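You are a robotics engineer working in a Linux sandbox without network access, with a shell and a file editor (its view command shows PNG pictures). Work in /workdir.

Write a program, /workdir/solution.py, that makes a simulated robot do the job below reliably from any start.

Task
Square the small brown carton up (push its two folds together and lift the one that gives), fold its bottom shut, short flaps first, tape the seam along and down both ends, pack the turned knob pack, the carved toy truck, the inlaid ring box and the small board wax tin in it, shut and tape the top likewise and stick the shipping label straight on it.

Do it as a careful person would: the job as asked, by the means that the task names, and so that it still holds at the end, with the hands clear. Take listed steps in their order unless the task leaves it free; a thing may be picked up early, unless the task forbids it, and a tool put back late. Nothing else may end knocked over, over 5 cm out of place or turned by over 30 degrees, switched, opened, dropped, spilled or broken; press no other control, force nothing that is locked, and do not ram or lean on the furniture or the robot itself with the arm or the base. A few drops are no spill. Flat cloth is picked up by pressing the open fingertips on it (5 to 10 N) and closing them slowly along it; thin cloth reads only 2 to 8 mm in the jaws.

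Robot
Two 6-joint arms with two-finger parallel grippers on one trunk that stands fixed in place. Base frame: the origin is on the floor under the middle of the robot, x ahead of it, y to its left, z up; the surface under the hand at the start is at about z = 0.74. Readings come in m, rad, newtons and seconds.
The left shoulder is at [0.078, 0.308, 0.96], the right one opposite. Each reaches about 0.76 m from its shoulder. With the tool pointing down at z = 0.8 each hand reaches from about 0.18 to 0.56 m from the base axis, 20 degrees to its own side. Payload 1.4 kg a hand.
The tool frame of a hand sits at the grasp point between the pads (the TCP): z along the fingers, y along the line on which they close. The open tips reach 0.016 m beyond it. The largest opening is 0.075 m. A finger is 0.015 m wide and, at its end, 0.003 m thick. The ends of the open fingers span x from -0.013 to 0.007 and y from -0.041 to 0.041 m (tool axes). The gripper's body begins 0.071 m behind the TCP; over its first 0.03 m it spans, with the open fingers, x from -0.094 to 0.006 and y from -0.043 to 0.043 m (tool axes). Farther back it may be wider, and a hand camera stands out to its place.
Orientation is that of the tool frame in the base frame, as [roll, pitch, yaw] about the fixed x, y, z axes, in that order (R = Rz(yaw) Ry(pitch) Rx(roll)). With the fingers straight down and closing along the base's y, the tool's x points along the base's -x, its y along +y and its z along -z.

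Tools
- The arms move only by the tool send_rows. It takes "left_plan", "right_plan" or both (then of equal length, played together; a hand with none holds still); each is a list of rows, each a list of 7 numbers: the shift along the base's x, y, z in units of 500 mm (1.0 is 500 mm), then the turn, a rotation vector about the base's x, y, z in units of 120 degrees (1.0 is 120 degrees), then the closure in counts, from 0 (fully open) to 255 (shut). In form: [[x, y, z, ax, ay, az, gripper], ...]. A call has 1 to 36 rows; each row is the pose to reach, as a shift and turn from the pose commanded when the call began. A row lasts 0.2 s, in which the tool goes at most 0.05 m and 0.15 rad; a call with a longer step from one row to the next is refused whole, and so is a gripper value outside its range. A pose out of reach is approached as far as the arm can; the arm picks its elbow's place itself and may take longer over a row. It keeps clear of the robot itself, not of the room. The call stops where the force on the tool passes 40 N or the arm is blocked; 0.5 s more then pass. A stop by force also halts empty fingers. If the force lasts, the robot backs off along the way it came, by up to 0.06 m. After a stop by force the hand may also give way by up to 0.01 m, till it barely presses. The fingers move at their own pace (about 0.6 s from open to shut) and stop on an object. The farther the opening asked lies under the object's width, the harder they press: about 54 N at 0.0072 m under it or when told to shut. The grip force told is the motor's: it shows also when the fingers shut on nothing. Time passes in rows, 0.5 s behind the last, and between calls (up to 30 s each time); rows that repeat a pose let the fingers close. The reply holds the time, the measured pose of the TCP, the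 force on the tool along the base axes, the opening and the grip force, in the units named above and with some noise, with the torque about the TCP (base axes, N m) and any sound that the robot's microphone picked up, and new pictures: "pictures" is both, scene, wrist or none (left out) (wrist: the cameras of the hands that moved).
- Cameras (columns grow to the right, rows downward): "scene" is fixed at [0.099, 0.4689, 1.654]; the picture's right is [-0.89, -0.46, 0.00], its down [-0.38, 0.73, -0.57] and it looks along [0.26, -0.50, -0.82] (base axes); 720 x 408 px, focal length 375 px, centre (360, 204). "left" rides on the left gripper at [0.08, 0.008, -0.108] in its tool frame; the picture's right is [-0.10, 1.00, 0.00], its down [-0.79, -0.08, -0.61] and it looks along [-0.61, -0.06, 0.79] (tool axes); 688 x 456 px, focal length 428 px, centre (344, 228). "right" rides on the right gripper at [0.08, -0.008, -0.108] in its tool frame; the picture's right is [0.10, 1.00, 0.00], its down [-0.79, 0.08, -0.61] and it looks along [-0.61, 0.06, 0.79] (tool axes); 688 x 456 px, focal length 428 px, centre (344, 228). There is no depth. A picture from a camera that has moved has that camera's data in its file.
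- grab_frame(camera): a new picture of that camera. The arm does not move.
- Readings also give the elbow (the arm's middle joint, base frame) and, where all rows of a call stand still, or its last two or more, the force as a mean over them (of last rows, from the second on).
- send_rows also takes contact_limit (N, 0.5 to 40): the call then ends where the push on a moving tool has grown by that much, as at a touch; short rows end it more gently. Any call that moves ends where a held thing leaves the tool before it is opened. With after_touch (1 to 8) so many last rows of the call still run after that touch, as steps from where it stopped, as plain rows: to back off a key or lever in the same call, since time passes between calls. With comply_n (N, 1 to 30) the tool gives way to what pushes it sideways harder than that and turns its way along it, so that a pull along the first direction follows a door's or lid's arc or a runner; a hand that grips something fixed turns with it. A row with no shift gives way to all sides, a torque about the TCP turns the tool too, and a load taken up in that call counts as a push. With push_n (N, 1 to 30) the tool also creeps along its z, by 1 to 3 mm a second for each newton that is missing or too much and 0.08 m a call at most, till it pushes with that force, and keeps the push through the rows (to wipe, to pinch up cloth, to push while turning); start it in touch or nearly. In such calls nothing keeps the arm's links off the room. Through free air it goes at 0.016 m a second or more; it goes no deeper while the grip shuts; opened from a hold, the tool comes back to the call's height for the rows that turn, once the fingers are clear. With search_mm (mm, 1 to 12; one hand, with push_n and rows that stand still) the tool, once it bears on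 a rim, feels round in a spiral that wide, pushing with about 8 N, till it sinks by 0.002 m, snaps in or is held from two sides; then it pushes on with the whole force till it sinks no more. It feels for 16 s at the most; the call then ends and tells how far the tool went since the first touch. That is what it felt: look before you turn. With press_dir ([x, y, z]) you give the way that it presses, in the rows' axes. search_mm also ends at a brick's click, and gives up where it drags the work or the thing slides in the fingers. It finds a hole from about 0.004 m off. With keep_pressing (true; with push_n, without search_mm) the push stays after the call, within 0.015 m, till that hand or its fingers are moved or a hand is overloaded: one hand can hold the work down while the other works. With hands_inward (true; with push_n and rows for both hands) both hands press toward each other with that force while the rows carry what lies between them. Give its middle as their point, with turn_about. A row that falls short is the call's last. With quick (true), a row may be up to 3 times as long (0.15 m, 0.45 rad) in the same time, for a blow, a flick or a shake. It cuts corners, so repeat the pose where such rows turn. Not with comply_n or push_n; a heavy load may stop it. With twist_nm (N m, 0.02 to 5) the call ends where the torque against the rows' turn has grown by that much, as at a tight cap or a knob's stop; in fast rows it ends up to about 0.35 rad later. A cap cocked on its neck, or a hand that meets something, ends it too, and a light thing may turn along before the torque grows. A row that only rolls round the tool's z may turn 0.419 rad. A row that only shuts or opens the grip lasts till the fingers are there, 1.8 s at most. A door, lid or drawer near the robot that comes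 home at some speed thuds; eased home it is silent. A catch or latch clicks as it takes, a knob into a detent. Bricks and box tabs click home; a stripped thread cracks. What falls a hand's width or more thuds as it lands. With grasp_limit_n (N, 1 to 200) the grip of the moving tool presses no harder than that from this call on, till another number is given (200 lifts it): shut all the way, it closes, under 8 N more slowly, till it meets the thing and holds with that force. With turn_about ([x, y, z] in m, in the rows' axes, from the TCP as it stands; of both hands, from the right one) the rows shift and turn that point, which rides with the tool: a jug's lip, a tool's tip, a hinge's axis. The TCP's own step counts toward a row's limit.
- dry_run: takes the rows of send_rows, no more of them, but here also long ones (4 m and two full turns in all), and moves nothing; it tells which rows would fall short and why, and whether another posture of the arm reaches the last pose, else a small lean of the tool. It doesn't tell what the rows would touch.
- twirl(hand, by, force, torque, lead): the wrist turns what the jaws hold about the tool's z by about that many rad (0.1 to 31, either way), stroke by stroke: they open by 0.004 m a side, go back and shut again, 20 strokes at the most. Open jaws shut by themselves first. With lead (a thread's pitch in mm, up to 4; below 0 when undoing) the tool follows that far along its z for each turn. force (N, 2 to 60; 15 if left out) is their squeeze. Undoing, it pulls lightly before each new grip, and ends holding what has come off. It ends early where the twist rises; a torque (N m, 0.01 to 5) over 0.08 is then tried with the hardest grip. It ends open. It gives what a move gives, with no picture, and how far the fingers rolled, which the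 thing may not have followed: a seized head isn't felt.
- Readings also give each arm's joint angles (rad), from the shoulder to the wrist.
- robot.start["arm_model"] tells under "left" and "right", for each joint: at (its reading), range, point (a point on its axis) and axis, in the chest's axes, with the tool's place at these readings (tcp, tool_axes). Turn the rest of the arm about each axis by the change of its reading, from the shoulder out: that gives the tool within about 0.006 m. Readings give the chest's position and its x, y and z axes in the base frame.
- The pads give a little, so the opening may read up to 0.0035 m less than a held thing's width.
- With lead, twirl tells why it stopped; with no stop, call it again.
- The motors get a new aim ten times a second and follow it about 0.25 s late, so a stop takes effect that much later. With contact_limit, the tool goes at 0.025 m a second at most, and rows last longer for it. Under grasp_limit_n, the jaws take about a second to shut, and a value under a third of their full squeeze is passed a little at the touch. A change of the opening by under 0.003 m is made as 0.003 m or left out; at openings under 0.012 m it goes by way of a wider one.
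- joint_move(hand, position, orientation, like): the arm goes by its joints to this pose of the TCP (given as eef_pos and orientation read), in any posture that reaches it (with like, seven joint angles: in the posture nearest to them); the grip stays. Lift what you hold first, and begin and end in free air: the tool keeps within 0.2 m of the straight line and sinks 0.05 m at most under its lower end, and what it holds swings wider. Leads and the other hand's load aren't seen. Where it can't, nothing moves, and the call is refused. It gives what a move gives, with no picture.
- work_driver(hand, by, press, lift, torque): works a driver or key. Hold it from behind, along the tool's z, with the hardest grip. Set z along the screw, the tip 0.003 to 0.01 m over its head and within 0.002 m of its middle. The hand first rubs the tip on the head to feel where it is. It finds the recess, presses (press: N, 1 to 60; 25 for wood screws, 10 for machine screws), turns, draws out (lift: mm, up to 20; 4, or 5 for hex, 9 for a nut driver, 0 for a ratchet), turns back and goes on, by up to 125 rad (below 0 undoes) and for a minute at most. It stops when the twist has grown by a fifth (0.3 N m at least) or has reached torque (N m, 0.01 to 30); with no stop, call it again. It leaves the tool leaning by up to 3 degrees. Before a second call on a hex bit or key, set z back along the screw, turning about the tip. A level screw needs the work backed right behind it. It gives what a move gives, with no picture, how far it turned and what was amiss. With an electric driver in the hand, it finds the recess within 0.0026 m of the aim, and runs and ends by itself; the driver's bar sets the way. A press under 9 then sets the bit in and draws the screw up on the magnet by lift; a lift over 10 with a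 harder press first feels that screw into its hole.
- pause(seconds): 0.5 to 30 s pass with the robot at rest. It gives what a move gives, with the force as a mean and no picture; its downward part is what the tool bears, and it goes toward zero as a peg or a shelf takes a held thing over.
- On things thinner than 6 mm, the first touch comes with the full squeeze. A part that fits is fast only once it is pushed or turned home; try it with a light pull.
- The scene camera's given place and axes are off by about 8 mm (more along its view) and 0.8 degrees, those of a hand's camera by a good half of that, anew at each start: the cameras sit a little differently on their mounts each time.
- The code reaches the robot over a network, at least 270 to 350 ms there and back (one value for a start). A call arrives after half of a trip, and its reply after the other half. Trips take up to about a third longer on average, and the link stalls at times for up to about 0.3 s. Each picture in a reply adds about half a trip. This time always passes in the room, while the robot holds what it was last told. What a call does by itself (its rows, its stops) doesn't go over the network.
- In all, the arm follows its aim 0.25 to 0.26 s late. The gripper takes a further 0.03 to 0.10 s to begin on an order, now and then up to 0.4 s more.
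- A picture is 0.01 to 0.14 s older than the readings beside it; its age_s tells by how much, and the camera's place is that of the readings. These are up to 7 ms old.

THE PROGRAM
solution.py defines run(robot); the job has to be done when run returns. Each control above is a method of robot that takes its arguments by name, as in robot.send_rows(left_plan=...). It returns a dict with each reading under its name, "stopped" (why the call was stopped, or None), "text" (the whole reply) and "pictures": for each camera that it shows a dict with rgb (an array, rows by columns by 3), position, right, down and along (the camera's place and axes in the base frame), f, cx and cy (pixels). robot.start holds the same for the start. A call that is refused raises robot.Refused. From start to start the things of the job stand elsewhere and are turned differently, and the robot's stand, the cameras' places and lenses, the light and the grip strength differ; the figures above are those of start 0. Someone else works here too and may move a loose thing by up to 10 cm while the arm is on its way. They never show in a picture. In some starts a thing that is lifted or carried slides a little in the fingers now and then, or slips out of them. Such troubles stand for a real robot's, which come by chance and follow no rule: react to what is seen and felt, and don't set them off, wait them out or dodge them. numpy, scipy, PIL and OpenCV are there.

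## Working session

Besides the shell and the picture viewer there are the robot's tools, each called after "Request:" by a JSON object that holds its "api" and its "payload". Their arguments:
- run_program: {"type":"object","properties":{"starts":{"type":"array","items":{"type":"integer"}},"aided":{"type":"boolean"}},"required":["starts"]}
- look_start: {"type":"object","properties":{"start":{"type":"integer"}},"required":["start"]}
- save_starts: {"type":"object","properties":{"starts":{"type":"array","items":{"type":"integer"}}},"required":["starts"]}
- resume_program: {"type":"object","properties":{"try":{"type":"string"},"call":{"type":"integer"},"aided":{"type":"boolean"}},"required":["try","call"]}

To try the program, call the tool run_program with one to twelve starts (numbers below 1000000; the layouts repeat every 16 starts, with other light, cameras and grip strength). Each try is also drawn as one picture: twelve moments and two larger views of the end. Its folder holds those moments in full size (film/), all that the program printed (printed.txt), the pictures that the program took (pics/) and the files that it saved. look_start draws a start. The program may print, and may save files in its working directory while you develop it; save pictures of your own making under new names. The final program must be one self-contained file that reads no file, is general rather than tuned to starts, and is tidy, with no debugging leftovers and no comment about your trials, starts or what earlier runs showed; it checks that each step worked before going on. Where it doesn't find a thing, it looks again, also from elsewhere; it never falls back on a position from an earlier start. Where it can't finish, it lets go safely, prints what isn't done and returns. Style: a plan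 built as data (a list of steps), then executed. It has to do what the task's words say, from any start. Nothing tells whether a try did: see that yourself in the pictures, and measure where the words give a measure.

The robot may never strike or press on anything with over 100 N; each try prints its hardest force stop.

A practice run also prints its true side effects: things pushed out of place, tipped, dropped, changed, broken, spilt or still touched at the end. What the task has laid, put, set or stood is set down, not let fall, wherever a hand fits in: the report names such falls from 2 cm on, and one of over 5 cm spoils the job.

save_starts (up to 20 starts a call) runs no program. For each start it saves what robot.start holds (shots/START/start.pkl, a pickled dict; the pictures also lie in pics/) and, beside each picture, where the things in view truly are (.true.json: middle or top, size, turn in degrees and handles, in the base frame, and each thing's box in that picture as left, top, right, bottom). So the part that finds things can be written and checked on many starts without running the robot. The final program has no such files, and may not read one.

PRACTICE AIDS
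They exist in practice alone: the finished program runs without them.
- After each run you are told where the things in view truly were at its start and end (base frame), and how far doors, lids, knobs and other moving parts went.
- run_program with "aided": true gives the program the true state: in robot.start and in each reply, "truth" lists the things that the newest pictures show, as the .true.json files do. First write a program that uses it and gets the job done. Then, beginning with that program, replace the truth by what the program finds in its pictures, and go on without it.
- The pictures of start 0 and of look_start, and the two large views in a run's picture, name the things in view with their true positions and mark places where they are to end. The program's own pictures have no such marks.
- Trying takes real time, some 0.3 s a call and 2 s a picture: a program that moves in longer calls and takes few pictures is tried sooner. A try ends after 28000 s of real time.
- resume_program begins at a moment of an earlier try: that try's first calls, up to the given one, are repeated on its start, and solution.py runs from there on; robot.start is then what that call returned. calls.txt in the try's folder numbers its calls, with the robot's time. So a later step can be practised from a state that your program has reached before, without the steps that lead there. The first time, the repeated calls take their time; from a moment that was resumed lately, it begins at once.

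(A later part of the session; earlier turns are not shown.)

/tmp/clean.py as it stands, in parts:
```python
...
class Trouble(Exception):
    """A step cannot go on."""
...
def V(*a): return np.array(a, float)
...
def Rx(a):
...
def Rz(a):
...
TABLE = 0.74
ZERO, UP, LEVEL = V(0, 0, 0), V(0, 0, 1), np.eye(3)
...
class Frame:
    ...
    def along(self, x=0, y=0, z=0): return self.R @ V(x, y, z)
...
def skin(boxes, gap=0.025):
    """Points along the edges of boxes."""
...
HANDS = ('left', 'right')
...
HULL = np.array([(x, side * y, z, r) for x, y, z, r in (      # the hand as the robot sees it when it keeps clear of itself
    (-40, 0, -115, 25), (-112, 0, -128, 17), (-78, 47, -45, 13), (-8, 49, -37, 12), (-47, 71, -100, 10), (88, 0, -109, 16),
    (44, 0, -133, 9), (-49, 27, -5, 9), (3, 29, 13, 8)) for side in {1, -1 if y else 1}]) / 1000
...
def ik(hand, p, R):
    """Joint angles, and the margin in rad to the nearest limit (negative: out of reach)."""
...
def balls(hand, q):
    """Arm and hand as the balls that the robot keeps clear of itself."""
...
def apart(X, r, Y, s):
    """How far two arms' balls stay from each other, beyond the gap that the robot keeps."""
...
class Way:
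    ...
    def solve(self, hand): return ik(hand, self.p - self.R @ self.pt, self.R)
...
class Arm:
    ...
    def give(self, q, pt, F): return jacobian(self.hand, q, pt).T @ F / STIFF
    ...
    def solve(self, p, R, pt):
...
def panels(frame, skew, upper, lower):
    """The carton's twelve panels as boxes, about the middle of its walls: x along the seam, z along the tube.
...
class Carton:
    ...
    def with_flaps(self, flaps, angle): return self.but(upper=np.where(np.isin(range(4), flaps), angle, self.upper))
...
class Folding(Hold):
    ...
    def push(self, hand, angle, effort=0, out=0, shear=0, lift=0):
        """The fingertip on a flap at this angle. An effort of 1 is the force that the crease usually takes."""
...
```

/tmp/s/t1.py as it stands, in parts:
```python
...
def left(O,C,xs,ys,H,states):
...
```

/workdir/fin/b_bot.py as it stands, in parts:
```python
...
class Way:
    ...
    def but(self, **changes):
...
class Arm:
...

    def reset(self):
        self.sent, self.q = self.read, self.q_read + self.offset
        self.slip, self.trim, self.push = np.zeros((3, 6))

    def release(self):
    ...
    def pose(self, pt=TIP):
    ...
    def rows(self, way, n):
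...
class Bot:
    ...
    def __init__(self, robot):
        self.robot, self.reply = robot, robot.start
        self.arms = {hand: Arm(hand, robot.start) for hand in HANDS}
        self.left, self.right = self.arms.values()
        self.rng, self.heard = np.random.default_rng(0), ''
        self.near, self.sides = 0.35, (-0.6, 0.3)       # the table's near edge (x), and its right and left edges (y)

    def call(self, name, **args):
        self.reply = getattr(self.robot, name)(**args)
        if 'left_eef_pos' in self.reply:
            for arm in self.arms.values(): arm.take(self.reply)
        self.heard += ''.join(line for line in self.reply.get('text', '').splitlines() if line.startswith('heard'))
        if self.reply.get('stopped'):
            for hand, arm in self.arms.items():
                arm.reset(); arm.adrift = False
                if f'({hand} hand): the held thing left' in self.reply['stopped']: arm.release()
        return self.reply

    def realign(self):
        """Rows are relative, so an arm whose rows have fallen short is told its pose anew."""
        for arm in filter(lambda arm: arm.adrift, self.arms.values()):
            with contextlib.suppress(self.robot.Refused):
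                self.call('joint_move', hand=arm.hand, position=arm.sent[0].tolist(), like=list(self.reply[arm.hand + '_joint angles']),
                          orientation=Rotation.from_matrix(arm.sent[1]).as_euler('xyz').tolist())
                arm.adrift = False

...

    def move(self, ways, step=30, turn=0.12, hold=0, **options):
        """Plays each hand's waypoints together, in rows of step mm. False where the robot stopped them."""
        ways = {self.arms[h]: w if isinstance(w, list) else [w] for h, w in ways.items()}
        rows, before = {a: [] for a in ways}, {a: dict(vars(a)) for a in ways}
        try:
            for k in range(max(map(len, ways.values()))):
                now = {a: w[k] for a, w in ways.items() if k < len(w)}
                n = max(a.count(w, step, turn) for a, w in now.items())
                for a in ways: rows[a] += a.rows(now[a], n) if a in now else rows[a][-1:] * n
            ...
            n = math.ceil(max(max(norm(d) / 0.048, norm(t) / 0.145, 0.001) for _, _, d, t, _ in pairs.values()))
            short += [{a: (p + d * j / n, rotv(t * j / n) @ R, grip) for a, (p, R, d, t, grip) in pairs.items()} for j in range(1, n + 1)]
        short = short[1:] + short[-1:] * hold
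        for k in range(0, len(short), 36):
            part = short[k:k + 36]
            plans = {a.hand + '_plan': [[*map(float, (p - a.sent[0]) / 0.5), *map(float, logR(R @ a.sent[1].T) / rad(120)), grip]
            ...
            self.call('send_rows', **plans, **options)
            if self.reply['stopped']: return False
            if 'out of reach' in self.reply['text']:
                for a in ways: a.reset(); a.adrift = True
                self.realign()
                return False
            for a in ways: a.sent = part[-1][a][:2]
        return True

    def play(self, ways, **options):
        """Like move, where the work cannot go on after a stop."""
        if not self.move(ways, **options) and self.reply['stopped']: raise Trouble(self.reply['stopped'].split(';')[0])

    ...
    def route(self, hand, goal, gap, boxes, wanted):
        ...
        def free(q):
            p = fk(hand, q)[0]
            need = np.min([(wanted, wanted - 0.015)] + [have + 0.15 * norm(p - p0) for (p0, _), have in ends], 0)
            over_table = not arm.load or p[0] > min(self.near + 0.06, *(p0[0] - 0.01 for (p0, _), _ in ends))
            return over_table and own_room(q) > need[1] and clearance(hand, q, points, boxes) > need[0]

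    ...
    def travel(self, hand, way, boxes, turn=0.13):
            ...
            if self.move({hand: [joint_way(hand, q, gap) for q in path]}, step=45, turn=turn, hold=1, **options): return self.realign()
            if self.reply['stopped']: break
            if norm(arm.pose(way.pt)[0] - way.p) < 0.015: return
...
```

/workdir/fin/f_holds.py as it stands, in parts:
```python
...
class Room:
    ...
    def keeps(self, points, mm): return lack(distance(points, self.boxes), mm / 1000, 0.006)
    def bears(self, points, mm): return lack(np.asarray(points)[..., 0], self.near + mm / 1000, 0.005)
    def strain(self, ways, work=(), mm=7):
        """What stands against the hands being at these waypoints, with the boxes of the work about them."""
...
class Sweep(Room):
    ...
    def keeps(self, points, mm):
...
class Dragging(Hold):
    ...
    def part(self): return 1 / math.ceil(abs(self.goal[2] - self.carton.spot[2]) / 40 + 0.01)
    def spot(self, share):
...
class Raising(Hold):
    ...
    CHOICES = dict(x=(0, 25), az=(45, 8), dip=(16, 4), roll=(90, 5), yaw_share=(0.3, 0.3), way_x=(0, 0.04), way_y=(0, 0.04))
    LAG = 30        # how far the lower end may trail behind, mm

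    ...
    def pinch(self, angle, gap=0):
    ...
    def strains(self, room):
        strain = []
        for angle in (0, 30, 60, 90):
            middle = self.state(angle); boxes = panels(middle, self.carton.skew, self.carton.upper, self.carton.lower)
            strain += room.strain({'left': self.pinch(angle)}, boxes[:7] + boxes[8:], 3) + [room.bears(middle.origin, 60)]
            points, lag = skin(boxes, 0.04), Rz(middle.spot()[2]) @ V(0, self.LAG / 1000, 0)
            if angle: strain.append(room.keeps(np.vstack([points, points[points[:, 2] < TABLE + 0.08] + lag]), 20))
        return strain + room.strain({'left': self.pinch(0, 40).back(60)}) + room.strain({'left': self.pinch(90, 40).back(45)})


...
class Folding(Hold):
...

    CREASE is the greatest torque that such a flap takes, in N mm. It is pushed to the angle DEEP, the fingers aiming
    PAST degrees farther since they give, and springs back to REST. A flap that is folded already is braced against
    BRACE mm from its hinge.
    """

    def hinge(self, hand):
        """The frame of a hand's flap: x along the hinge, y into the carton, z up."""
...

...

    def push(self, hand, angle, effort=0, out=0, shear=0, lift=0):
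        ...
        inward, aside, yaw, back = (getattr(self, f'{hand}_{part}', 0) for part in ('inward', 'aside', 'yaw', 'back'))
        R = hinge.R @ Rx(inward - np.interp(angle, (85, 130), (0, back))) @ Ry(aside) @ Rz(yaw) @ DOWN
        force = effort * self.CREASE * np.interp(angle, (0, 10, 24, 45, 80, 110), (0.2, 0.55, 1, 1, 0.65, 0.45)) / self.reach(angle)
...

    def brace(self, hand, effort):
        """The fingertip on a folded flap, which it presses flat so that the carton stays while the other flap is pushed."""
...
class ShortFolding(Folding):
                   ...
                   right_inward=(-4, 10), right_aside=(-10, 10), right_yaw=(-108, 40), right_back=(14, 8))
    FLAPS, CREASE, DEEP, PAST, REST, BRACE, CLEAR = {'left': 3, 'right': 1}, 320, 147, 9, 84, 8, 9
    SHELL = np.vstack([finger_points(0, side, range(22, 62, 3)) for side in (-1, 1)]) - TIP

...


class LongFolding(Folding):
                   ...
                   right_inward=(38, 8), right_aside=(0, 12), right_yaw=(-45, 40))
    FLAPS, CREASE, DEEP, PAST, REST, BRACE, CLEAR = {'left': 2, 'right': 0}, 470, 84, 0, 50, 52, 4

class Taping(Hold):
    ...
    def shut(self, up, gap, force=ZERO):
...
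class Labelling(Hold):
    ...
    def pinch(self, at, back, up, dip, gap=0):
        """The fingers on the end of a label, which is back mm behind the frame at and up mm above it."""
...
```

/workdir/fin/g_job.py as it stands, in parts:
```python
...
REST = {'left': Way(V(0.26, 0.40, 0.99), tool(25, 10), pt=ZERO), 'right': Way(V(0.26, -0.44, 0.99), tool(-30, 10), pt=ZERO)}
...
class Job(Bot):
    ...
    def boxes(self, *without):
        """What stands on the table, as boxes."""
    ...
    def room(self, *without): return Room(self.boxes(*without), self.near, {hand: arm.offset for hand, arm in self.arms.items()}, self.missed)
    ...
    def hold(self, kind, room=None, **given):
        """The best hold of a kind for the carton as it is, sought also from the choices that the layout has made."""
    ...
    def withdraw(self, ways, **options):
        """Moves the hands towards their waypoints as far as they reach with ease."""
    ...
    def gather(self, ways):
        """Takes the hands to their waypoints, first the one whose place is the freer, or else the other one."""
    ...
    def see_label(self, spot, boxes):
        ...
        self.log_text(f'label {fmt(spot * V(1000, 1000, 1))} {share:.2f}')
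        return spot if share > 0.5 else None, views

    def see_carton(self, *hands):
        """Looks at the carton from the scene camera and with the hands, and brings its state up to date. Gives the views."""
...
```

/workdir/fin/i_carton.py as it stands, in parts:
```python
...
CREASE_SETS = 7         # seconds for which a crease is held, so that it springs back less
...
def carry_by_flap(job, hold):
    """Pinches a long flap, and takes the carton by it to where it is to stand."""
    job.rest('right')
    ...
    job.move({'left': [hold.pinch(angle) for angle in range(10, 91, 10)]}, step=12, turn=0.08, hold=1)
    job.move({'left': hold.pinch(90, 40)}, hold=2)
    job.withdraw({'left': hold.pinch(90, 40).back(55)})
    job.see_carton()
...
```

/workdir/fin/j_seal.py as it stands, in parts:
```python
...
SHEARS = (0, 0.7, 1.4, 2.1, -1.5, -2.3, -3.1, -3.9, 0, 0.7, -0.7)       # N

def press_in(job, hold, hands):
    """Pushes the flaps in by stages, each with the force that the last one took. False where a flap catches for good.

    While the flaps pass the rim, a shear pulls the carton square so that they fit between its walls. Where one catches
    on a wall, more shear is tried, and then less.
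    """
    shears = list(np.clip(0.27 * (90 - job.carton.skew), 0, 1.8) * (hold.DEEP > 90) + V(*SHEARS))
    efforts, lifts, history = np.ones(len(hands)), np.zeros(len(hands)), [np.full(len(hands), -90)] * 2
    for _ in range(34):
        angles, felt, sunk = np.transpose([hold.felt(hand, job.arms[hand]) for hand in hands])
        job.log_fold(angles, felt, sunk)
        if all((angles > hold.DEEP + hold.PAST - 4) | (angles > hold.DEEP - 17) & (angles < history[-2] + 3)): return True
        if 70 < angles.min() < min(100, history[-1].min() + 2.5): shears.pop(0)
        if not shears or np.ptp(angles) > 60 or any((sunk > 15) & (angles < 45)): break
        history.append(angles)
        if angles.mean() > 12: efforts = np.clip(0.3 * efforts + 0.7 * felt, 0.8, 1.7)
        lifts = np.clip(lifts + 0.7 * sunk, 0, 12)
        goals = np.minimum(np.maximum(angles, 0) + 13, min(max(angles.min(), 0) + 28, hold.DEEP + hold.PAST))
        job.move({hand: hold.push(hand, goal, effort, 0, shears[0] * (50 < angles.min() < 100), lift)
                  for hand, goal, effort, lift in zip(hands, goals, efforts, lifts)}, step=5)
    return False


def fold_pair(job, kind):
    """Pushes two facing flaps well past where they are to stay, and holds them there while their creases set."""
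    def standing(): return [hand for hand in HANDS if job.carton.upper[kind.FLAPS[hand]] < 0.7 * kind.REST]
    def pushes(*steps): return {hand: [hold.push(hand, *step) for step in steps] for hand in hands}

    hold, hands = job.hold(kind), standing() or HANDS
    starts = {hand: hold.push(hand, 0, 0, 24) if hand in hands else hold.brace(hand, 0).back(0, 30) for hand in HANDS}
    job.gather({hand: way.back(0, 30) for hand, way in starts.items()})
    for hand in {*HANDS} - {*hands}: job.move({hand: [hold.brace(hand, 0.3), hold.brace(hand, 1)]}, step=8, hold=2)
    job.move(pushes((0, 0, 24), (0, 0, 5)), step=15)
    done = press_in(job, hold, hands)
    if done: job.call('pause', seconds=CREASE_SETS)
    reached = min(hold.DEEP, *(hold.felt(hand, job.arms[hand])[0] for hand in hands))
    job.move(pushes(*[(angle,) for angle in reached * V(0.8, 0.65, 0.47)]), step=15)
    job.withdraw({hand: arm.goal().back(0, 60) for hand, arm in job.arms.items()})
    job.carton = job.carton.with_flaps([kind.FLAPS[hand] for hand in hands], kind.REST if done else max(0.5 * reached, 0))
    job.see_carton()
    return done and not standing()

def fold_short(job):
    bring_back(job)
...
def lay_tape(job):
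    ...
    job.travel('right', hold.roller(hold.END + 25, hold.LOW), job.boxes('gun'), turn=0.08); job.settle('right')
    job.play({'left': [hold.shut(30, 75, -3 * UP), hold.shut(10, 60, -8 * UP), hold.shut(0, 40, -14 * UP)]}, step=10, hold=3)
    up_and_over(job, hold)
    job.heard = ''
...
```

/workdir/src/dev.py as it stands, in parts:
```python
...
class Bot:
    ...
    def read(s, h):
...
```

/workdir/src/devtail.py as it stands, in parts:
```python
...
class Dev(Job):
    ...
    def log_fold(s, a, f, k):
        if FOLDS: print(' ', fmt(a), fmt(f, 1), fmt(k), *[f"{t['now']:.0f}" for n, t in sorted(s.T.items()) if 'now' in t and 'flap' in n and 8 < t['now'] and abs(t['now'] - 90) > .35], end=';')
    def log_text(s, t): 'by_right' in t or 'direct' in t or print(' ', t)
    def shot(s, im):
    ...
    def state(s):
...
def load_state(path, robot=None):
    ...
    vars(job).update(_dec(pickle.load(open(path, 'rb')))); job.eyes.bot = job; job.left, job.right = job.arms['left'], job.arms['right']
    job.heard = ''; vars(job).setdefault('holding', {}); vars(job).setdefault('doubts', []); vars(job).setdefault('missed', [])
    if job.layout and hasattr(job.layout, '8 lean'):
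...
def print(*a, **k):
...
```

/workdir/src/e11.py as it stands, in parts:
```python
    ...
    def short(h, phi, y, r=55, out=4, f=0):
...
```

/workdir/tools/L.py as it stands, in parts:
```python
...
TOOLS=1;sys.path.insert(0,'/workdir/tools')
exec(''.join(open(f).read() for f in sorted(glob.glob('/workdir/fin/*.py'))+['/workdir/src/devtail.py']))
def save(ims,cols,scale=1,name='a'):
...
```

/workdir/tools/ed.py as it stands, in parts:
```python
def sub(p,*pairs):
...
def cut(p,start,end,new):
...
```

```bash
cd /workdir; cat > /tmp/m1.py <<'E'
exec(open('/workdir/tools/L.py').read())
def ap(job,ways,slip=1):
    B=[]
    for hand,w in ways.items():
        q=w.solve(hand)[0]; arm=job.arms[hand]
        B.append(balls(hand,q-arm.offset+arm.give(q,w.pt,w.F)))
    D=norm(B[0][0][:,None]-B[1][0],axis=2)-B[0][1][:,None]-B[1][1]
    return apart(*B[0],*B[1])*1000,np.unravel_index(D.argmin(),D.shape)
job=load_state('runs/101_start58/s4.pkl')
h=job.hold(ShortFolding)
print(HULL.round(3))
for g in ((60,60),(75,75),(90,90),(100,100),(115,111),(124,114),(137,127),(147,147),(156,156)):
    print(g,[ap(job,{'left':h.push('left',g[0],e[0],0,0,l),'right':h.push('right',g[1],e[1],0,0,0)}) for e,l in (((1,1),0),((0.8,1.28),3.6),((0,0),0))])
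E
python3 /tmp/m1.py | sed 's/np.int64//g; s/np.float64//g; s/\(\.[0-9]\)[0-9]\{5,\}/\1/g'
```

```text
  ShortFolding 40 39 14 2 -20 19 -8 -19 -115 17 | 0.7
[[-0.04   0.    -0.115  0.025]
 [-0.112  0.    -0.128  0.017]
 [-0.078  0.047 -0.045  0.013]
 [-0.078 -0.047 -0.045  0.013]
 [-0.008  0.049 -0.037  0.012]
 [-0.008 -0.049 -0.037  0.012]
 [-0.047  0.071 -0.1    0.01 ]
 [-0.047 -0.071 -0.1    0.01 ]
 [ 0.088  0.    -0.109  0.016]
 [ 0.044  0.    -0.133  0.009]
 [-0.049  0.027 -0.005  0.009]
 [-0.049 -0.027 -0.005  0.009]
 [ 0.003  0.029  0.013  0.008]
 [ 0.003 -0.029  0.013  0.008]]
(60, 60) [((17.7), ((9), (13))), ((9.5), ((9), (13))), ((22.7), ((9), (13)))]
(75, 75) [((20.0), ((9), (13))), ((10.8), ((9), (13))), ((22.2), ((9), (13)))]
(90, 90) [((20.4), ((9), (13))), ((11.5), ((9), (13))), ((20.9), ((9), (13)))]
(100, 100) [((17.7), ((9), (13))), ((10.2), ((9), (13))), ((18.6), ((14), (13)))]
(115, 111) [((18.0), ((9), (13))), ((12.0), ((9), (13))), ((14.6), ((14), (13)))]
(124, 114) [((16.0), ((14), (13))), ((15.6), ((9), (13))), ((10.9), ((14), (13)))]
(137, 127) [((15.1), ((9), (13))), ((10.0), ((9), (13))), ((16.7), ((5), (13)))]
(147, 147) [((20.4), ((9), (13))), ((17.5), ((9), (13))), ((9.6), ((9), (13)))]
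(156, 156) [((29.5), ((9), (13))), ((28.3), ((9), (13))), ((10.3), ((9), (13)))]
```

```bash
cd /workdir; cat > /tmp/e1.py <<'E'
exec(open('/workdir/tools/ed.py').read())
sub('fin/g_job.py','share > 0.5 else None, views','share > 0.45 else None, views')
sub('fin/b_bot.py','''    def reset(self):
        self.sent, self.q = self.read, self.q_read + self.offset
        self.slip, self.trim, self.push = np.zeros((3, 6))
''','''    def relax(self):
        """Takes the place where the arm is for its goal."""
        self.q = self.q_read + self.offset
        self.slip, self.trim, self.push = np.zeros((3, 6))

    def reset(self):
        self.sent = self.read
        self.relax()
''','''        if self.reply.get('stopped'):
            for hand, arm in self.arms.items():
                arm.reset(); arm.adrift = False
                if f'({hand} hand): the held thing left' in self.reply['stopped']: arm.release()
        return self.reply
''','''        return self.reply
''','''        """Rows are relative, so an arm whose rows have fallen short is told its pose anew."""
''','''        """Rows are relative, so an arm is told its pose anew after a stop, or where its rows have fallen short."""
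''','''            if self.reply['stopped']: return False
            if 'out of reach' in self.reply['text']:
                for a in ways: a.reset(); a.adrift = True
                self.realign()
                return False
            for a in ways: a.sent = part[-1][a][:2]
        return True
''','''            self.stopped = self.reply['stopped']
            if self.stopped or 'out of reach' in self.reply['text']:
                for a in self.arms.values():
                    if a in ways: a.reset()
                    if f'({a.hand} hand): the held thing left' in str(self.stopped): a.release()
                    a.adrift = a.adrift or a in ways or bool(self.stopped)
                self.realign()
                return False
            for a in ways: a.sent = part[-1][a][:2]
        return True
''',"""        if not self.move(ways, **options) and self.reply['stopped']: raise Trouble(self.reply['stopped'].split(';')[0])""",
"""        if not self.move(ways, **options) and self.stopped: raise Trouble(self.stopped.split(';')[0])""",
"""            if self.reply['stopped']: break""","""            if self.stopped: break""",
"""        self.rng, self.heard = np.random.default_rng(0), ''
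""","""        self.rng, self.heard, self.stopped = np.random.default_rng(0), '', None
""",'''    def move(self, ways, step=30''','''    def spare(self, ways):
        """How far the robot would reckon the arms to be apart, were they sent to these waypoints."""
        sent = {hand: copy.copy(arm).rows(ways[hand], 1)[0][:2] if hand in ways else arm.sent for hand, arm in self.arms.items()}
        return apart(*(part for hand in HANDS for part in balls(hand, ik(hand, *sent[hand])[0])))

    def move(self, ways, step=30''',"min(self.near + 0.06, *(","min(max(self.near + 0.06, 0.26), *(")
sub('fin/z_plan.py','        arm.reset()\n','        arm.relax()\n')
sub('src/devtail.py',"job.heard = ''; vars","job.heard = ''; job.stopped = None; vars")
sub('fin/f_holds.py','''        strain = []
        for angle in (0, 30, 60, 90):
            middle = self.state(angle); boxes = panels(middle, self.carton.skew, self.carton.upper, self.carton.lower)
            strain += room.strain({'left': self.pinch(angle)}, boxes[:7] + boxes[8:], 3) + [room.bears(middle.origin, 60)]
            points, lag = skin(boxes, 0.04), Rz(middle.spot()[2]) @ V(0, self.LAG / 1000, 0)
            if angle: strain.append(room.keeps(np.vstack([points, points[points[:, 2] < TABLE + 0.08] + lag]), 20))
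''','''        strain = []
        for angle in (0, 15, 30, 45, 60, 70, 80, 90):
            middle = self.state(angle); boxes = panels(middle, self.carton.skew, self.carton.upper, self.carton.lower)
            if angle % 30 == 0: strain += room.strain({'left': self.pinch(angle)}, boxes[:7] + boxes[8:], 3) + [room.bears(middle.origin, 60)]
            points, lag = skin(boxes, 0.04), Rz(middle.spot()[2]) @ V(0, self.LAG / 1000, 0)
            if angle: strain.append(room.keeps(np.vstack([points, points[points[:, 2] < TABLE + 0.1] + lag]), 15))
''','LAG = 30        # how','LAG = 20        # how',
'''    BRACE mm from its hinge.
    """
''','''    BRACE mm from its hinge.
    """
    away = 0        # by how many degrees the hands lean away from each other beyond what has been chosen
''',"R = hinge.R @ Rx(inward - np.interp","R = hinge.R @ Rx(inward + self.away - np.interp")
sub('fin/i_carton.py','''    job.move({'left': hold.pinch(90, 40)}, hold=2)
''','''    down = hold.pinch(90)
    for aside in (0.04, 0.07):
        if job.left.pose(ZERO)[0][2] < down.p[2] + 0.022: break
        back = down.p + hold.state(90).along(0, -aside)
        job.move({'left': [down.but(p=p) for p in (job.left.pose(ZERO)[0] + 0.02 * UP, back + 0.09 * UP, back + 0.012 * UP, down.p)]}, step=10, hold=1)
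    job.move({'left': hold.pinch(90, 40)}, hold=2)
''','''    """Pinches a long flap, and takes the carton by it to where it is to stand."""''','''    """Pinches a long flap, and takes the carton by it to where it is to stand. Where it comes down on something, it is drawn off."""''')
cut('fin/j_seal.py','def press_in(','def fold_short(','''def press_in(job, hold, hands):
    """Pushes the flaps in by stages, each with the force that the last one took. Gives the greatest angles that they reached.

    While the flaps pass the rim, a shear pulls the carton square so that they fit between its walls. Where one catches
    on a wall, more shear is tried, and then less. The hands lean apart as far as they must.
    """
    shears = list(np.clip(0.27 * (90 - job.carton.skew), 0, 1.8) * (hold.DEEP > 90) + V(*SHEARS))
    efforts, lifts, history, spare = np.ones(len(hands)), np.zeros(len(hands)), [np.full(len(hands), -90)] * 4, 0.005
    for _ in range(34):
        angles, felt, sunk = np.transpose([hold.felt(hand, job.arms[hand]) for hand in hands])
        job.log_fold(angles, felt, sunk)
        if np.ptp(angles) > 60 or any((sunk > 15) & (angles < 45)): break
        history.append(angles)
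        if all((angles > hold.DEEP + hold.PAST - 4) | (angles > hold.ENOUGH) & (angles < history[-3] + 3)): break
        if 70 < angles.min() < min(100, history[-2].min() + 2.5): shears.pop(0)
        if not shears or 100 < angles.min() < history[-5].min() + 2: break
        if angles.mean() > 12: efforts = np.clip(0.3 * efforts + 0.7 * felt, 0.8, 1.7)
        lifts = np.clip(lifts + 0.7 * sunk, 0, 12)
        goals = np.minimum(np.maximum(angles, 0) + 13, min(max(angles.min(), 0) + 28, hold.DEEP + hold.PAST))
        for hold.away in range(0, 15, 2):
            ways = {hand: hold.push(hand, goal, effort, 0, shears[0] * (50 < angles.min() < 100), lift)
                    for hand, goal, effort, lift in zip(hands, goals, efforts, lifts)}
            if job.spare(ways) > spare: break
        job.log_away(hold.away, job.spare(ways))
        if not job.move(ways, step=5): spare += 0.006
    return np.clip(np.max(history, 0), 0, hold.DEEP)


def fold_pair(job, kind):
    """Pushes two facing flaps well past where they are to stay, and holds them there while their creases set."""
    def angle(hand): return job.carton.upper[kind.FLAPS[hand]]
    def standing(): return [hand for hand in HANDS if angle(hand) < 0.7 * kind.REST]
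    def start(hand, out): return hold.push(hand, max(angle(hand) - 25, 0), 0, out)

    hold, hands = job.hold(kind), standing() or HANDS
    job.gather({hand: start(hand, 24).back(0, 30) if hand in hands else hold.brace(hand, 0).back(0, 60) for hand in HANDS})
    for hand in {*HANDS} - {*hands}: job.move({hand: [hold.brace(hand, 0.3), hold.brace(hand, 1)]}, step=8, hold=2)
    job.move({hand: [start(hand, 24), start(hand, 5)] for hand in hands}, step=15)
    reached = dict(zip(hands, press_in(job, hold, hands)))
    job.call('pause', seconds=CREASE_SETS)
    job.move({hand: [hold.push(hand, reached[hand] * share) for share in (0.8, 0.65, 0.47)] for hand in hands}, step=15)
    job.withdraw({hand: arm.goal().back(0, 60) for hand, arm in job.arms.items()})
    for hand in hands: job.carton = job.carton.with_flaps(kind.FLAPS[hand], max(angle(hand), kind.REST * min(reached[hand] / kind.ENOUGH, 1)))
    job.see_carton()
    return min(map(angle, HANDS)) > 0.9 * kind.REST if kind.DEEP > 90 else min(reached.values()) > kind.ENOUGH and not standing()


''')
sub('fin/f_holds.py',"FLAPS, CREASE, DEEP, PAST, REST, BRACE, CLEAR = {'left': 3, 'right': 1}, 320, 147, 9, 84, 8, 9","FLAPS, CREASE, ENOUGH, DEEP, PAST, REST, BRACE, CLEAR = {'left': 3, 'right': 1}, 320, 130, 147, 9, 84, 8, 9",
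"FLAPS, CREASE, DEEP, PAST, REST, BRACE, CLEAR = {'left': 2, 'right': 0}, 470, 84, 0, 50, 52, 4","FLAPS, CREASE, ENOUGH, DEEP, PAST, REST, BRACE, CLEAR = {'left': 2, 'right': 0}, 470, 67, 84, 0, 50, 52, 4",
'''It is pushed to the angle DEEP, the fingers aiming
    PAST degrees farther since they give, and springs back to REST. A flap that is folded already is braced against
    BRACE mm from its hinge.''','''It is pushed to the angle DEEP, the fingers aiming
    PAST degrees farther since they give. From ENOUGH on it springs back no farther than to REST. A flap that is folded
    already is braced against BRACE mm from its hinge.''')
sub('src/devtail.py',"    def log_text(s, t)","    def log_away(s, a, m): print(f'a{a}/{m * 1000:.0f}' if a or m < 0.009 else '', end='')\n    def log_text(s, t)")
sub('fin/j_seal.py','''    job.play({'left': [hold.shut(30, 75, -3 * UP), hold.shut(10, 60, -8 * UP), hold.shut(0, 40, -14 * UP)]}, step=10, hold=3)
''','''    job.play({'left': hold.shut(30, 75, -3 * UP)}, step=10)
    job.move({'left': [hold.shut(10, 60, -7 * UP), hold.shut(0, 40, -9 * UP)]}, step=3, hold=1)
    job.play({'left': [hold.shut(0, 40, -force * UP) for force in (10, 11, 12, 13, 14)]}, hold=2)
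''')
E
python3 /tmp/e1.py; sed -n 86,96p runs/101_start67/log.txt | cut -c1-200;  sed -n 172,184p runs/101_start67/log.txt | cut -c1-1200; tail -32 runs/101_start67/log.txt | grep -v "^#.* r\[" | cut -c1-200; grep -h "label lies" runs/10[01]_*/log.txt | tr '\n' ' '
```

```text
#160 l[-67 -142 23] F[-0 -0 1] r[278 -48 27] F[-0 0 0] 
  ledge -119 [-3.5 -3.6 -3.6 -3.9 -4.0 -3.9 -3.8 -3.7 -4.0 -1.8 3.5]
#185 l[-69 -129 -5] F[-0 1 -11] 
    2 -5.0
#186 r[274 -45 0] F[0 0 -0] 
#187 r[255 -47 2] F[-2 -0 1] 
#188 r[242 -37 65] F[-3 -1 4] bb=2 lW=18 c[378 -275 742]-126/0
  #189 NOTE stopped in row 5 (left hand): the force on the tool passed its limit at 40 N (the readings []
#189 r[227 -31 89] F[0 0 0] lW=4 c[378 -275 742]-126/0
#191 r[184 -42 122] F[0 -0 0] 
#192 l[-70 -151 11] F[-0 0 2] 
#359 l[25 -115 168] F[4 6 -3] g3 bb=-8 ft=4 lW=76 c[397 -261 746]-117/4
#361 l[1 73 236] F[-1 1 -0] g3 ft=4 lW=75 c[291 -200 867]-57/90
#362 l[1 74 236] F[-2 1 -0] g40 ft=4 lW=75 c[291 -201 866]-56/90
#363 l[-41 74 266] F[-2 1 1] g40 
  see #372 [366 -181 -57] 0.64 n5 sk75 [3 2 2 -1] err[4 -1 0]-1
3 stand it bottom up #372 cpu5 real1144 m291 lW=75 c[291 -201 866]-56/90
  ShortFolding 34 38 23 -3 -14 21 3 -12 -106 13 | 1.3
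  [-15 -8] [0.9 0.3] [6 0];  [12 22] [0.8 0.3] [5 2];  [26 47] [0.5 0.4] [3 -5];  [45 64] [0.3 0.6] [5 -2];  [71 84] [0.4 0.5] [5 1];  [102 96] [0.6 1.5] [4 3];  [123 123] [0.8 1.0] [5 -1];  [129 163] [1.2 0.0] [9 4];  [130 181] [1.6 -0.1] [8 -3];  [134 182] [1.9 -0.0] [10 -2];  [145 184] [1.8 -0.0] [15 1];  [167 -176] [1.0 -0.1] [19 23];  see #400 [367 -191 -35] 0.84 n5 sk62 [0 6 0 -7] err[4 -1 0]-1
  TROUBLE #400 fold_short: a short flap does not stay folded
  see #412 [367 -191 -34] 0.83 n5 sk61 [-0 2 2 -6] err[3 -1 0]0
  Shifting -10 40 16 90 0.30 0.00 0.00 | 0.0
  see #431 [380 -189 -55] 0.70 n5 sk68 [4 -0 2 -8] err[5 0 0]0
  ShortFolding 35 33 21 -6 -19 17 3 -15 -108 14 | 0.9
  ['[0 6]', '[2 5]']
  see #962 [368 -213 -53] 0.52 n5 sk90 [90 90 90 90] err[6 -0 2]-1
16 make way to the label #962 cpu9 real2460 m291 
  Labelling 0 -17 17 33 130 18 101 | 0.1
  label [483 -13 -85] 0.49
#971 l[-136 148 91] F[-0 -0 -0] g36 bt=90 ft=90 lt=90 lW=88 rt=90 c[426 -161 792]-52/90
#972 l[-120 163 87] F[0 1 -0] g36 bt=90 ft=90 lt=90 lW=88 rt=90 c[441 -174 792]-56/90
#973 l[-106 173 80] F[-0 0 -0] g36 bt=90 ft=90 lt=90 lW=88 rt=90 c[442 -175 792]-56/90
#974 l[-120 164 81] F[0 0 1] bt=90 ft=90 lt=90 lW=88 rt=90 c[444 -176 792]-57/90
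  gap 0.20
#975 l[-121 161 157] F[-0 -0 0] 
#978 l[5 -4 192] F[1 -0 -0] 
#979 l[5 -8 194] F[1 0 -1] 
  hang [4.2 4.8 -1.0 -3.5 -2.6] 0.47 2.0
#985 l[6 -11 193] F[-0 0 -0] 
  hang [6.0 5.8 -2.8 -0.1 -2.9] 0.76 5.0
#990 l[-53 -5 125] F[1 -0 -1] 
#994 l[-53 -5 125] F[2 -0 -1] g13 
#995 l[-83 3 138] F[-1 0 1] g13 
  gaps {'0.2': 20}
17 stick the label on #997 cpu3 real2591 m291 bt=90 ft=90 lt=90 lW=88 rt=90 c[444 -176 792]-57/90
  see #1002 [380 -224 -58] 0.78 n3 sk90 [90 90 90 90] err[7 -3 2]-1
  see #1072 [382 -226 -58] 0.79 n3 sk90 [90 90 90 90] err[9 -3 2]-1
  label lies [-67.5 -6.7 107.4 6.0 0.5] 0.76
  gaps {}
18 press the label down #1072 cpu2 real2701 m291 
  gun #1079 0.0 r0[372 -557 51][348 -573 -19]
19 put the tape gun back #1100 cpu1 real2740 m291 
20 take the hands clear #1101 cpu0 real2742 m291 
  label lies [-61.1 -2.7 107.8 1.5 0.4] 0.93   label lies [-56.5 -3.4 107.5 1.0 0.6] 1.00   label lies [-55.4 -5.8 107.3 0.6 0.5] 1.00   label lies [-59.7 0.1 108.1 0.6 -0.1] 0.96   label lies [-53.6 0.5 107.9 0.2 0.2] 0.93   label lies [-58.3 -4.1 107.8 0.1 0.4] 0.99   label lies [-60.1 -0.9 108.0 0.4 0.2] 0.92   label lies [-58.2 1.2 107.8 0.8 0.2] 0.88   label lies [-62.9 2.4 107.8 -1.1 0.2] 0.96   label lies [-58.0 -7.5 107.5 1.0 0.4] 1.00   label lies [-59.6 12.3 108.0 0.7 0.2] 0.99   label lies [-62.4 -1.9 108.8 -0.5 -0.5] 0.94   label lies [-56.7 3.4 107.8 1.8 0.2] 0.90   label lies [-67.5 -6.7 107.4 6.0 0.5] 0.76   label lies [-63.0 1.2 107.4 0.4 0.6] 1.00   label lies [-63.5 -0.2 107.7 -0.7 0.2] 0.94   label lies [-58.9 0.5 108.1 0.5 -0.0] 0.98   label lies [-57.4 -3.2 108.1 0.2 0.1] 0.86 
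```

```bash
cd /workdir; sed -n '1,4p;70,86p;96,171p' runs/101_start67/log.txt | cut -c1-140 | grep -v "^  \['"
```

```text
  see #39 [300 -245 -66] 0.91 n18 err[3 -3 -0]-0
0 look the table over #46 cpu11 real123 m291 
  layout [376 -279 -127] [376 -183 -55] [371 -230 -95] [348 -225 -100] [0.9]
1 choose where to work #46 cpu31 real281 m291 
  Dragging 0.00 -0.00 1 -40 -69 28 13 138 -0 7 13 | 1.2
#139 l[-42 -69 42] F[-0 -0 0] 
#140 l[-39 -68 43] F[-0 0 -0] 
#141 l[-46 -75 4] F[1 1 -8] r[139 -5 9] F[-0 1 -9] lW=2 c[349 -223 742]-103/0
#142 l[-28 -7 3] F[2 3 -8] r[169 -19 10] F[2 -2 -7] lW=2 c[378 -275 742]-125/0
#143 l[-28 -7 4] F[4 4 -8] r[169 -19 10] F[2 -2 -7] 
#144 l[-26 -7 4] F[4 4 -8] r[170 -19 10] F[2 -2 -7] lW=2 c[378 -276 742]-126/0
#145 l[-21 -5 4] F[5 3 -7] r[171 -20 10] F[2 -1 -7] lW=2 c[379 -279 742]-127/0
#146 l[-23 -4 4] F[1 0 -5] r[170 -19 10] F[0 -0 -6] 
#147 l[-24 -5 35] F[-0 -1 2] r[170 -18 51] F[0 -0 -1] lW=2 c[378 -275 742]-126/0
  see #156 [376 -278 -126] 0.86 n5 err[4 0 -0]0
  Squaring -68 57 34 185 29 | 0.2
#159 l[-68 -143 21] F[-0 -1 1] r[281 -43 27] F[-1 0 -0] 
#160 l[-67 -142 23] F[-0 -0 1] r[278 -48 27] F[-0 0 0] 
#192 l[-70 -151 11] F[-0 0 2] 
  see #199 [405 -269 -123] 0.51 n4 err[3 0 -7]-0
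  Squaring -45 67 34 183 29 | 19.1
  Dragging -0.04 -0.01 9 -66 -67 28 4 134 3 5 13 | 0.1
  gun #199 0.0 r10[353 -640 0][353 -700 0]
#203 r[400 103 71] F[0 -0 -0] g55 lW=4 c[407 -266 749]-123/4
#204 r[398 107 54] F[0 -0 -0] g55 
#205 r[398 111 26] F[0 -0 -0] g55 
#206 r[397 111 26] F[0 -0 -1] g22 
#207 r[396 111 80] F[0 -0 -0] g22 
#209 r[448 144 42] F[-0 -0 -1] g22 
#210 r[445 146 22] F[-0 0 -2] g22 
#211 r[442 146 21] F[-0 -0 -2] g22 
#212 r[444 142 27] F[0 -0 -1] g22 
#213 r[444 142 27] F[-0 -0 -1] g55 
#214 r[447 139 86] F[0 0 0] g55 
  Dragging -0.04 -0.01 9 -66 -67 28 4 134 3 5 13 | 0.1
#218 l[-70 -74 29] F[-2 -2 3] 
#219 l[-67 -69 40] F[-2 -2 3] 
#220 l[-69 -77 2] F[-2 -1 -4] r[135 0 9] F[-0 0 -9] lW=2 c[402 -264 742]-123/0
#221 l[-48 -80 2] F[-3 1 -5] r[165 -26 10] F[-3 1 -8] lW=2 c[374 -284 742]-129/0
#222 l[-48 -80 2] F[-3 1 -5] r[165 -26 10] F[-3 -0 -8] 
#223 l[-47 -80 2] F[-2 1 -5] r[165 -27 10] F[-4 -1 -9] 
#224 l[-47 -80 4] F[-2 -2 -3] r[168 -26 10] F[-1 -0 -5] 
#225 l[-55 -89 27] F[-2 -2 5] r[166 -23 51] F[-1 -0 -2] lW=2 c[374 -278 742]-127/0
  see #234 [371 -282 -128] 0.87 n5 err[5 -0 -0]-1
  Squaring -67 57 34 187 29 | 1.2
#237 l[-67 -146 18] F[-0 1 1] r[282 -44 27] F[-1 -0 -1] 
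#238 l[-68 -145 19] F[-0 1 1] r[278 -47 27] F[-0 0 -0] 
  ledge -115 [-3.9 -3.9 -4.1 -3.9 -4.0 -4.2 -4.1 -4.2 -4.1 -4.3 -4.3 -2.0 2.1]
#267 l[-70 -128 -5] F[-0 2 -12] lW=2 c[374 -278 742]-128/0
    2 -5.0
#268 r[274 -43 1] F[0 -0 -0] 
#269 r[254 -46 3] F[-1 -0 0] lW=2 c[375 -278 742]-127/0
#270 r[242 -37 65] F[-3 -1 4] bb=2 lW=16 c[380 -270 787]-123/22
#271 r[11 -44 98] F[-1 -0 -1] lW=2 c[401 -269 742]-121/0
#273 r[184 -45 123] F[-0 -0 0] 
#274 l[-69 -150 12] F[-1 -1 3] 
  see #284 [398 -272 -121] 0.90 n5 err[4 -1 -0]0
  Squaring -63 61 34 180 29 | 12.1
  Dragging -0.02 -0.00 11 -64 -65 28 7 131 -0 5 12 | 0.1
  Dragging -0.02 -0.00 11 -64 -65 28 7 131 -0 5 12 | 0.1
#287 l[-63 -62 45] F[-3 -3 4] r[131 -1 41] F[-0 -0 0] 
#288 l[-64 -65 43] F[-2 -2 3] r[132 -0 42] F[-0 -0 0] 
#289 l[-68 -75 2] F[-2 -1 -4] r[132 -3 9] F[-0 0 -9] lW=2 c[401 -268 742]-121/0
#290 l[-60 -76 2] F[-3 2 -6] r[147 -23 10] F[-2 -2 -6] lW=2 c[385 -279 742]-125/0
#291 l[-60 -75 2] F[-2 3 -6] r[147 -24 10] F[-1 -4 -6] 
#292 l[-59 -75 2] F[-0 4 -6] r[147 -26 10] F[-1 -6 -6] 
#293 l[-59 -72 3] F[0 3 -5] r[149 -33 9] F[-0 -7 -5] lW=2 c[384 -281 742]-128/0
#294 l[-60 -72 3] F[-3 -2 -2] r[149 -28 10] F[-0 -0 -6] 
#295 l[-66 -81 27] F[-2 -2 5] r[149 -29 49] F[-0 -0 -0] lW=2 c[383 -271 742]-125/0
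  see #304 [380 -275 -125] 0.95 n5 err[5 -0 -0]-0
  Squaring -66 57 34 184 29 | 1.4
#307 l[-67 -144 19] F[-0 1 1] r[279 -45 27] F[0 -0 0] 
#308 l[-66 -142 21] F[-0 1 1] 
  ledge -115 [-4.2 -3.8 -4.2 -4.1 -4.3 -4.3 -4.2 -4.1 -4.5 -4.0 -4.3 -2.2 2.5]
#337 l[-68 -129 -5] F[-0 3 -12] 
    2 -5.0
#338 r[276 -44 -0] F[-0 -0 -1] 
#339 r[255 -46 3] F[-2 -0 -0] 
#340 r[242 -39 66] F[-3 -1 3] bb=2 lW=19 c[389 -265 776]-121/17
#341 r[-2 -42 109] F[1 0 -5] fb=2 lW=132 c[407 -263 744]-117/3
#343 r[185 -43 122] F[-0 -0 -1] fb=2 lW=78 c[407 -263 744]-117/2
#344 l[-67 -150 12] F[-1 -1 3] fb=2 lW=78 c[405 -263 743]-117/1
  see #353 [405 -266 -117] 0.77 n5 sk78 [2 0 0 -0] err[3 1 -1]0
2 square the carton up #353 cpu61 real1089 m291 fb=2 lW=78 c[405 -263 743]-117/1
  Raising -9 41 16 90 0.27 -0.01 0.01 | 2.6
#356 l[-10 -142 160] F[4 5 -0] g44 
#357 l[-8 -143 162] F[4 5 -0] g44 
#358 l[20 -120 147] F[6 8 -1] g44 
```

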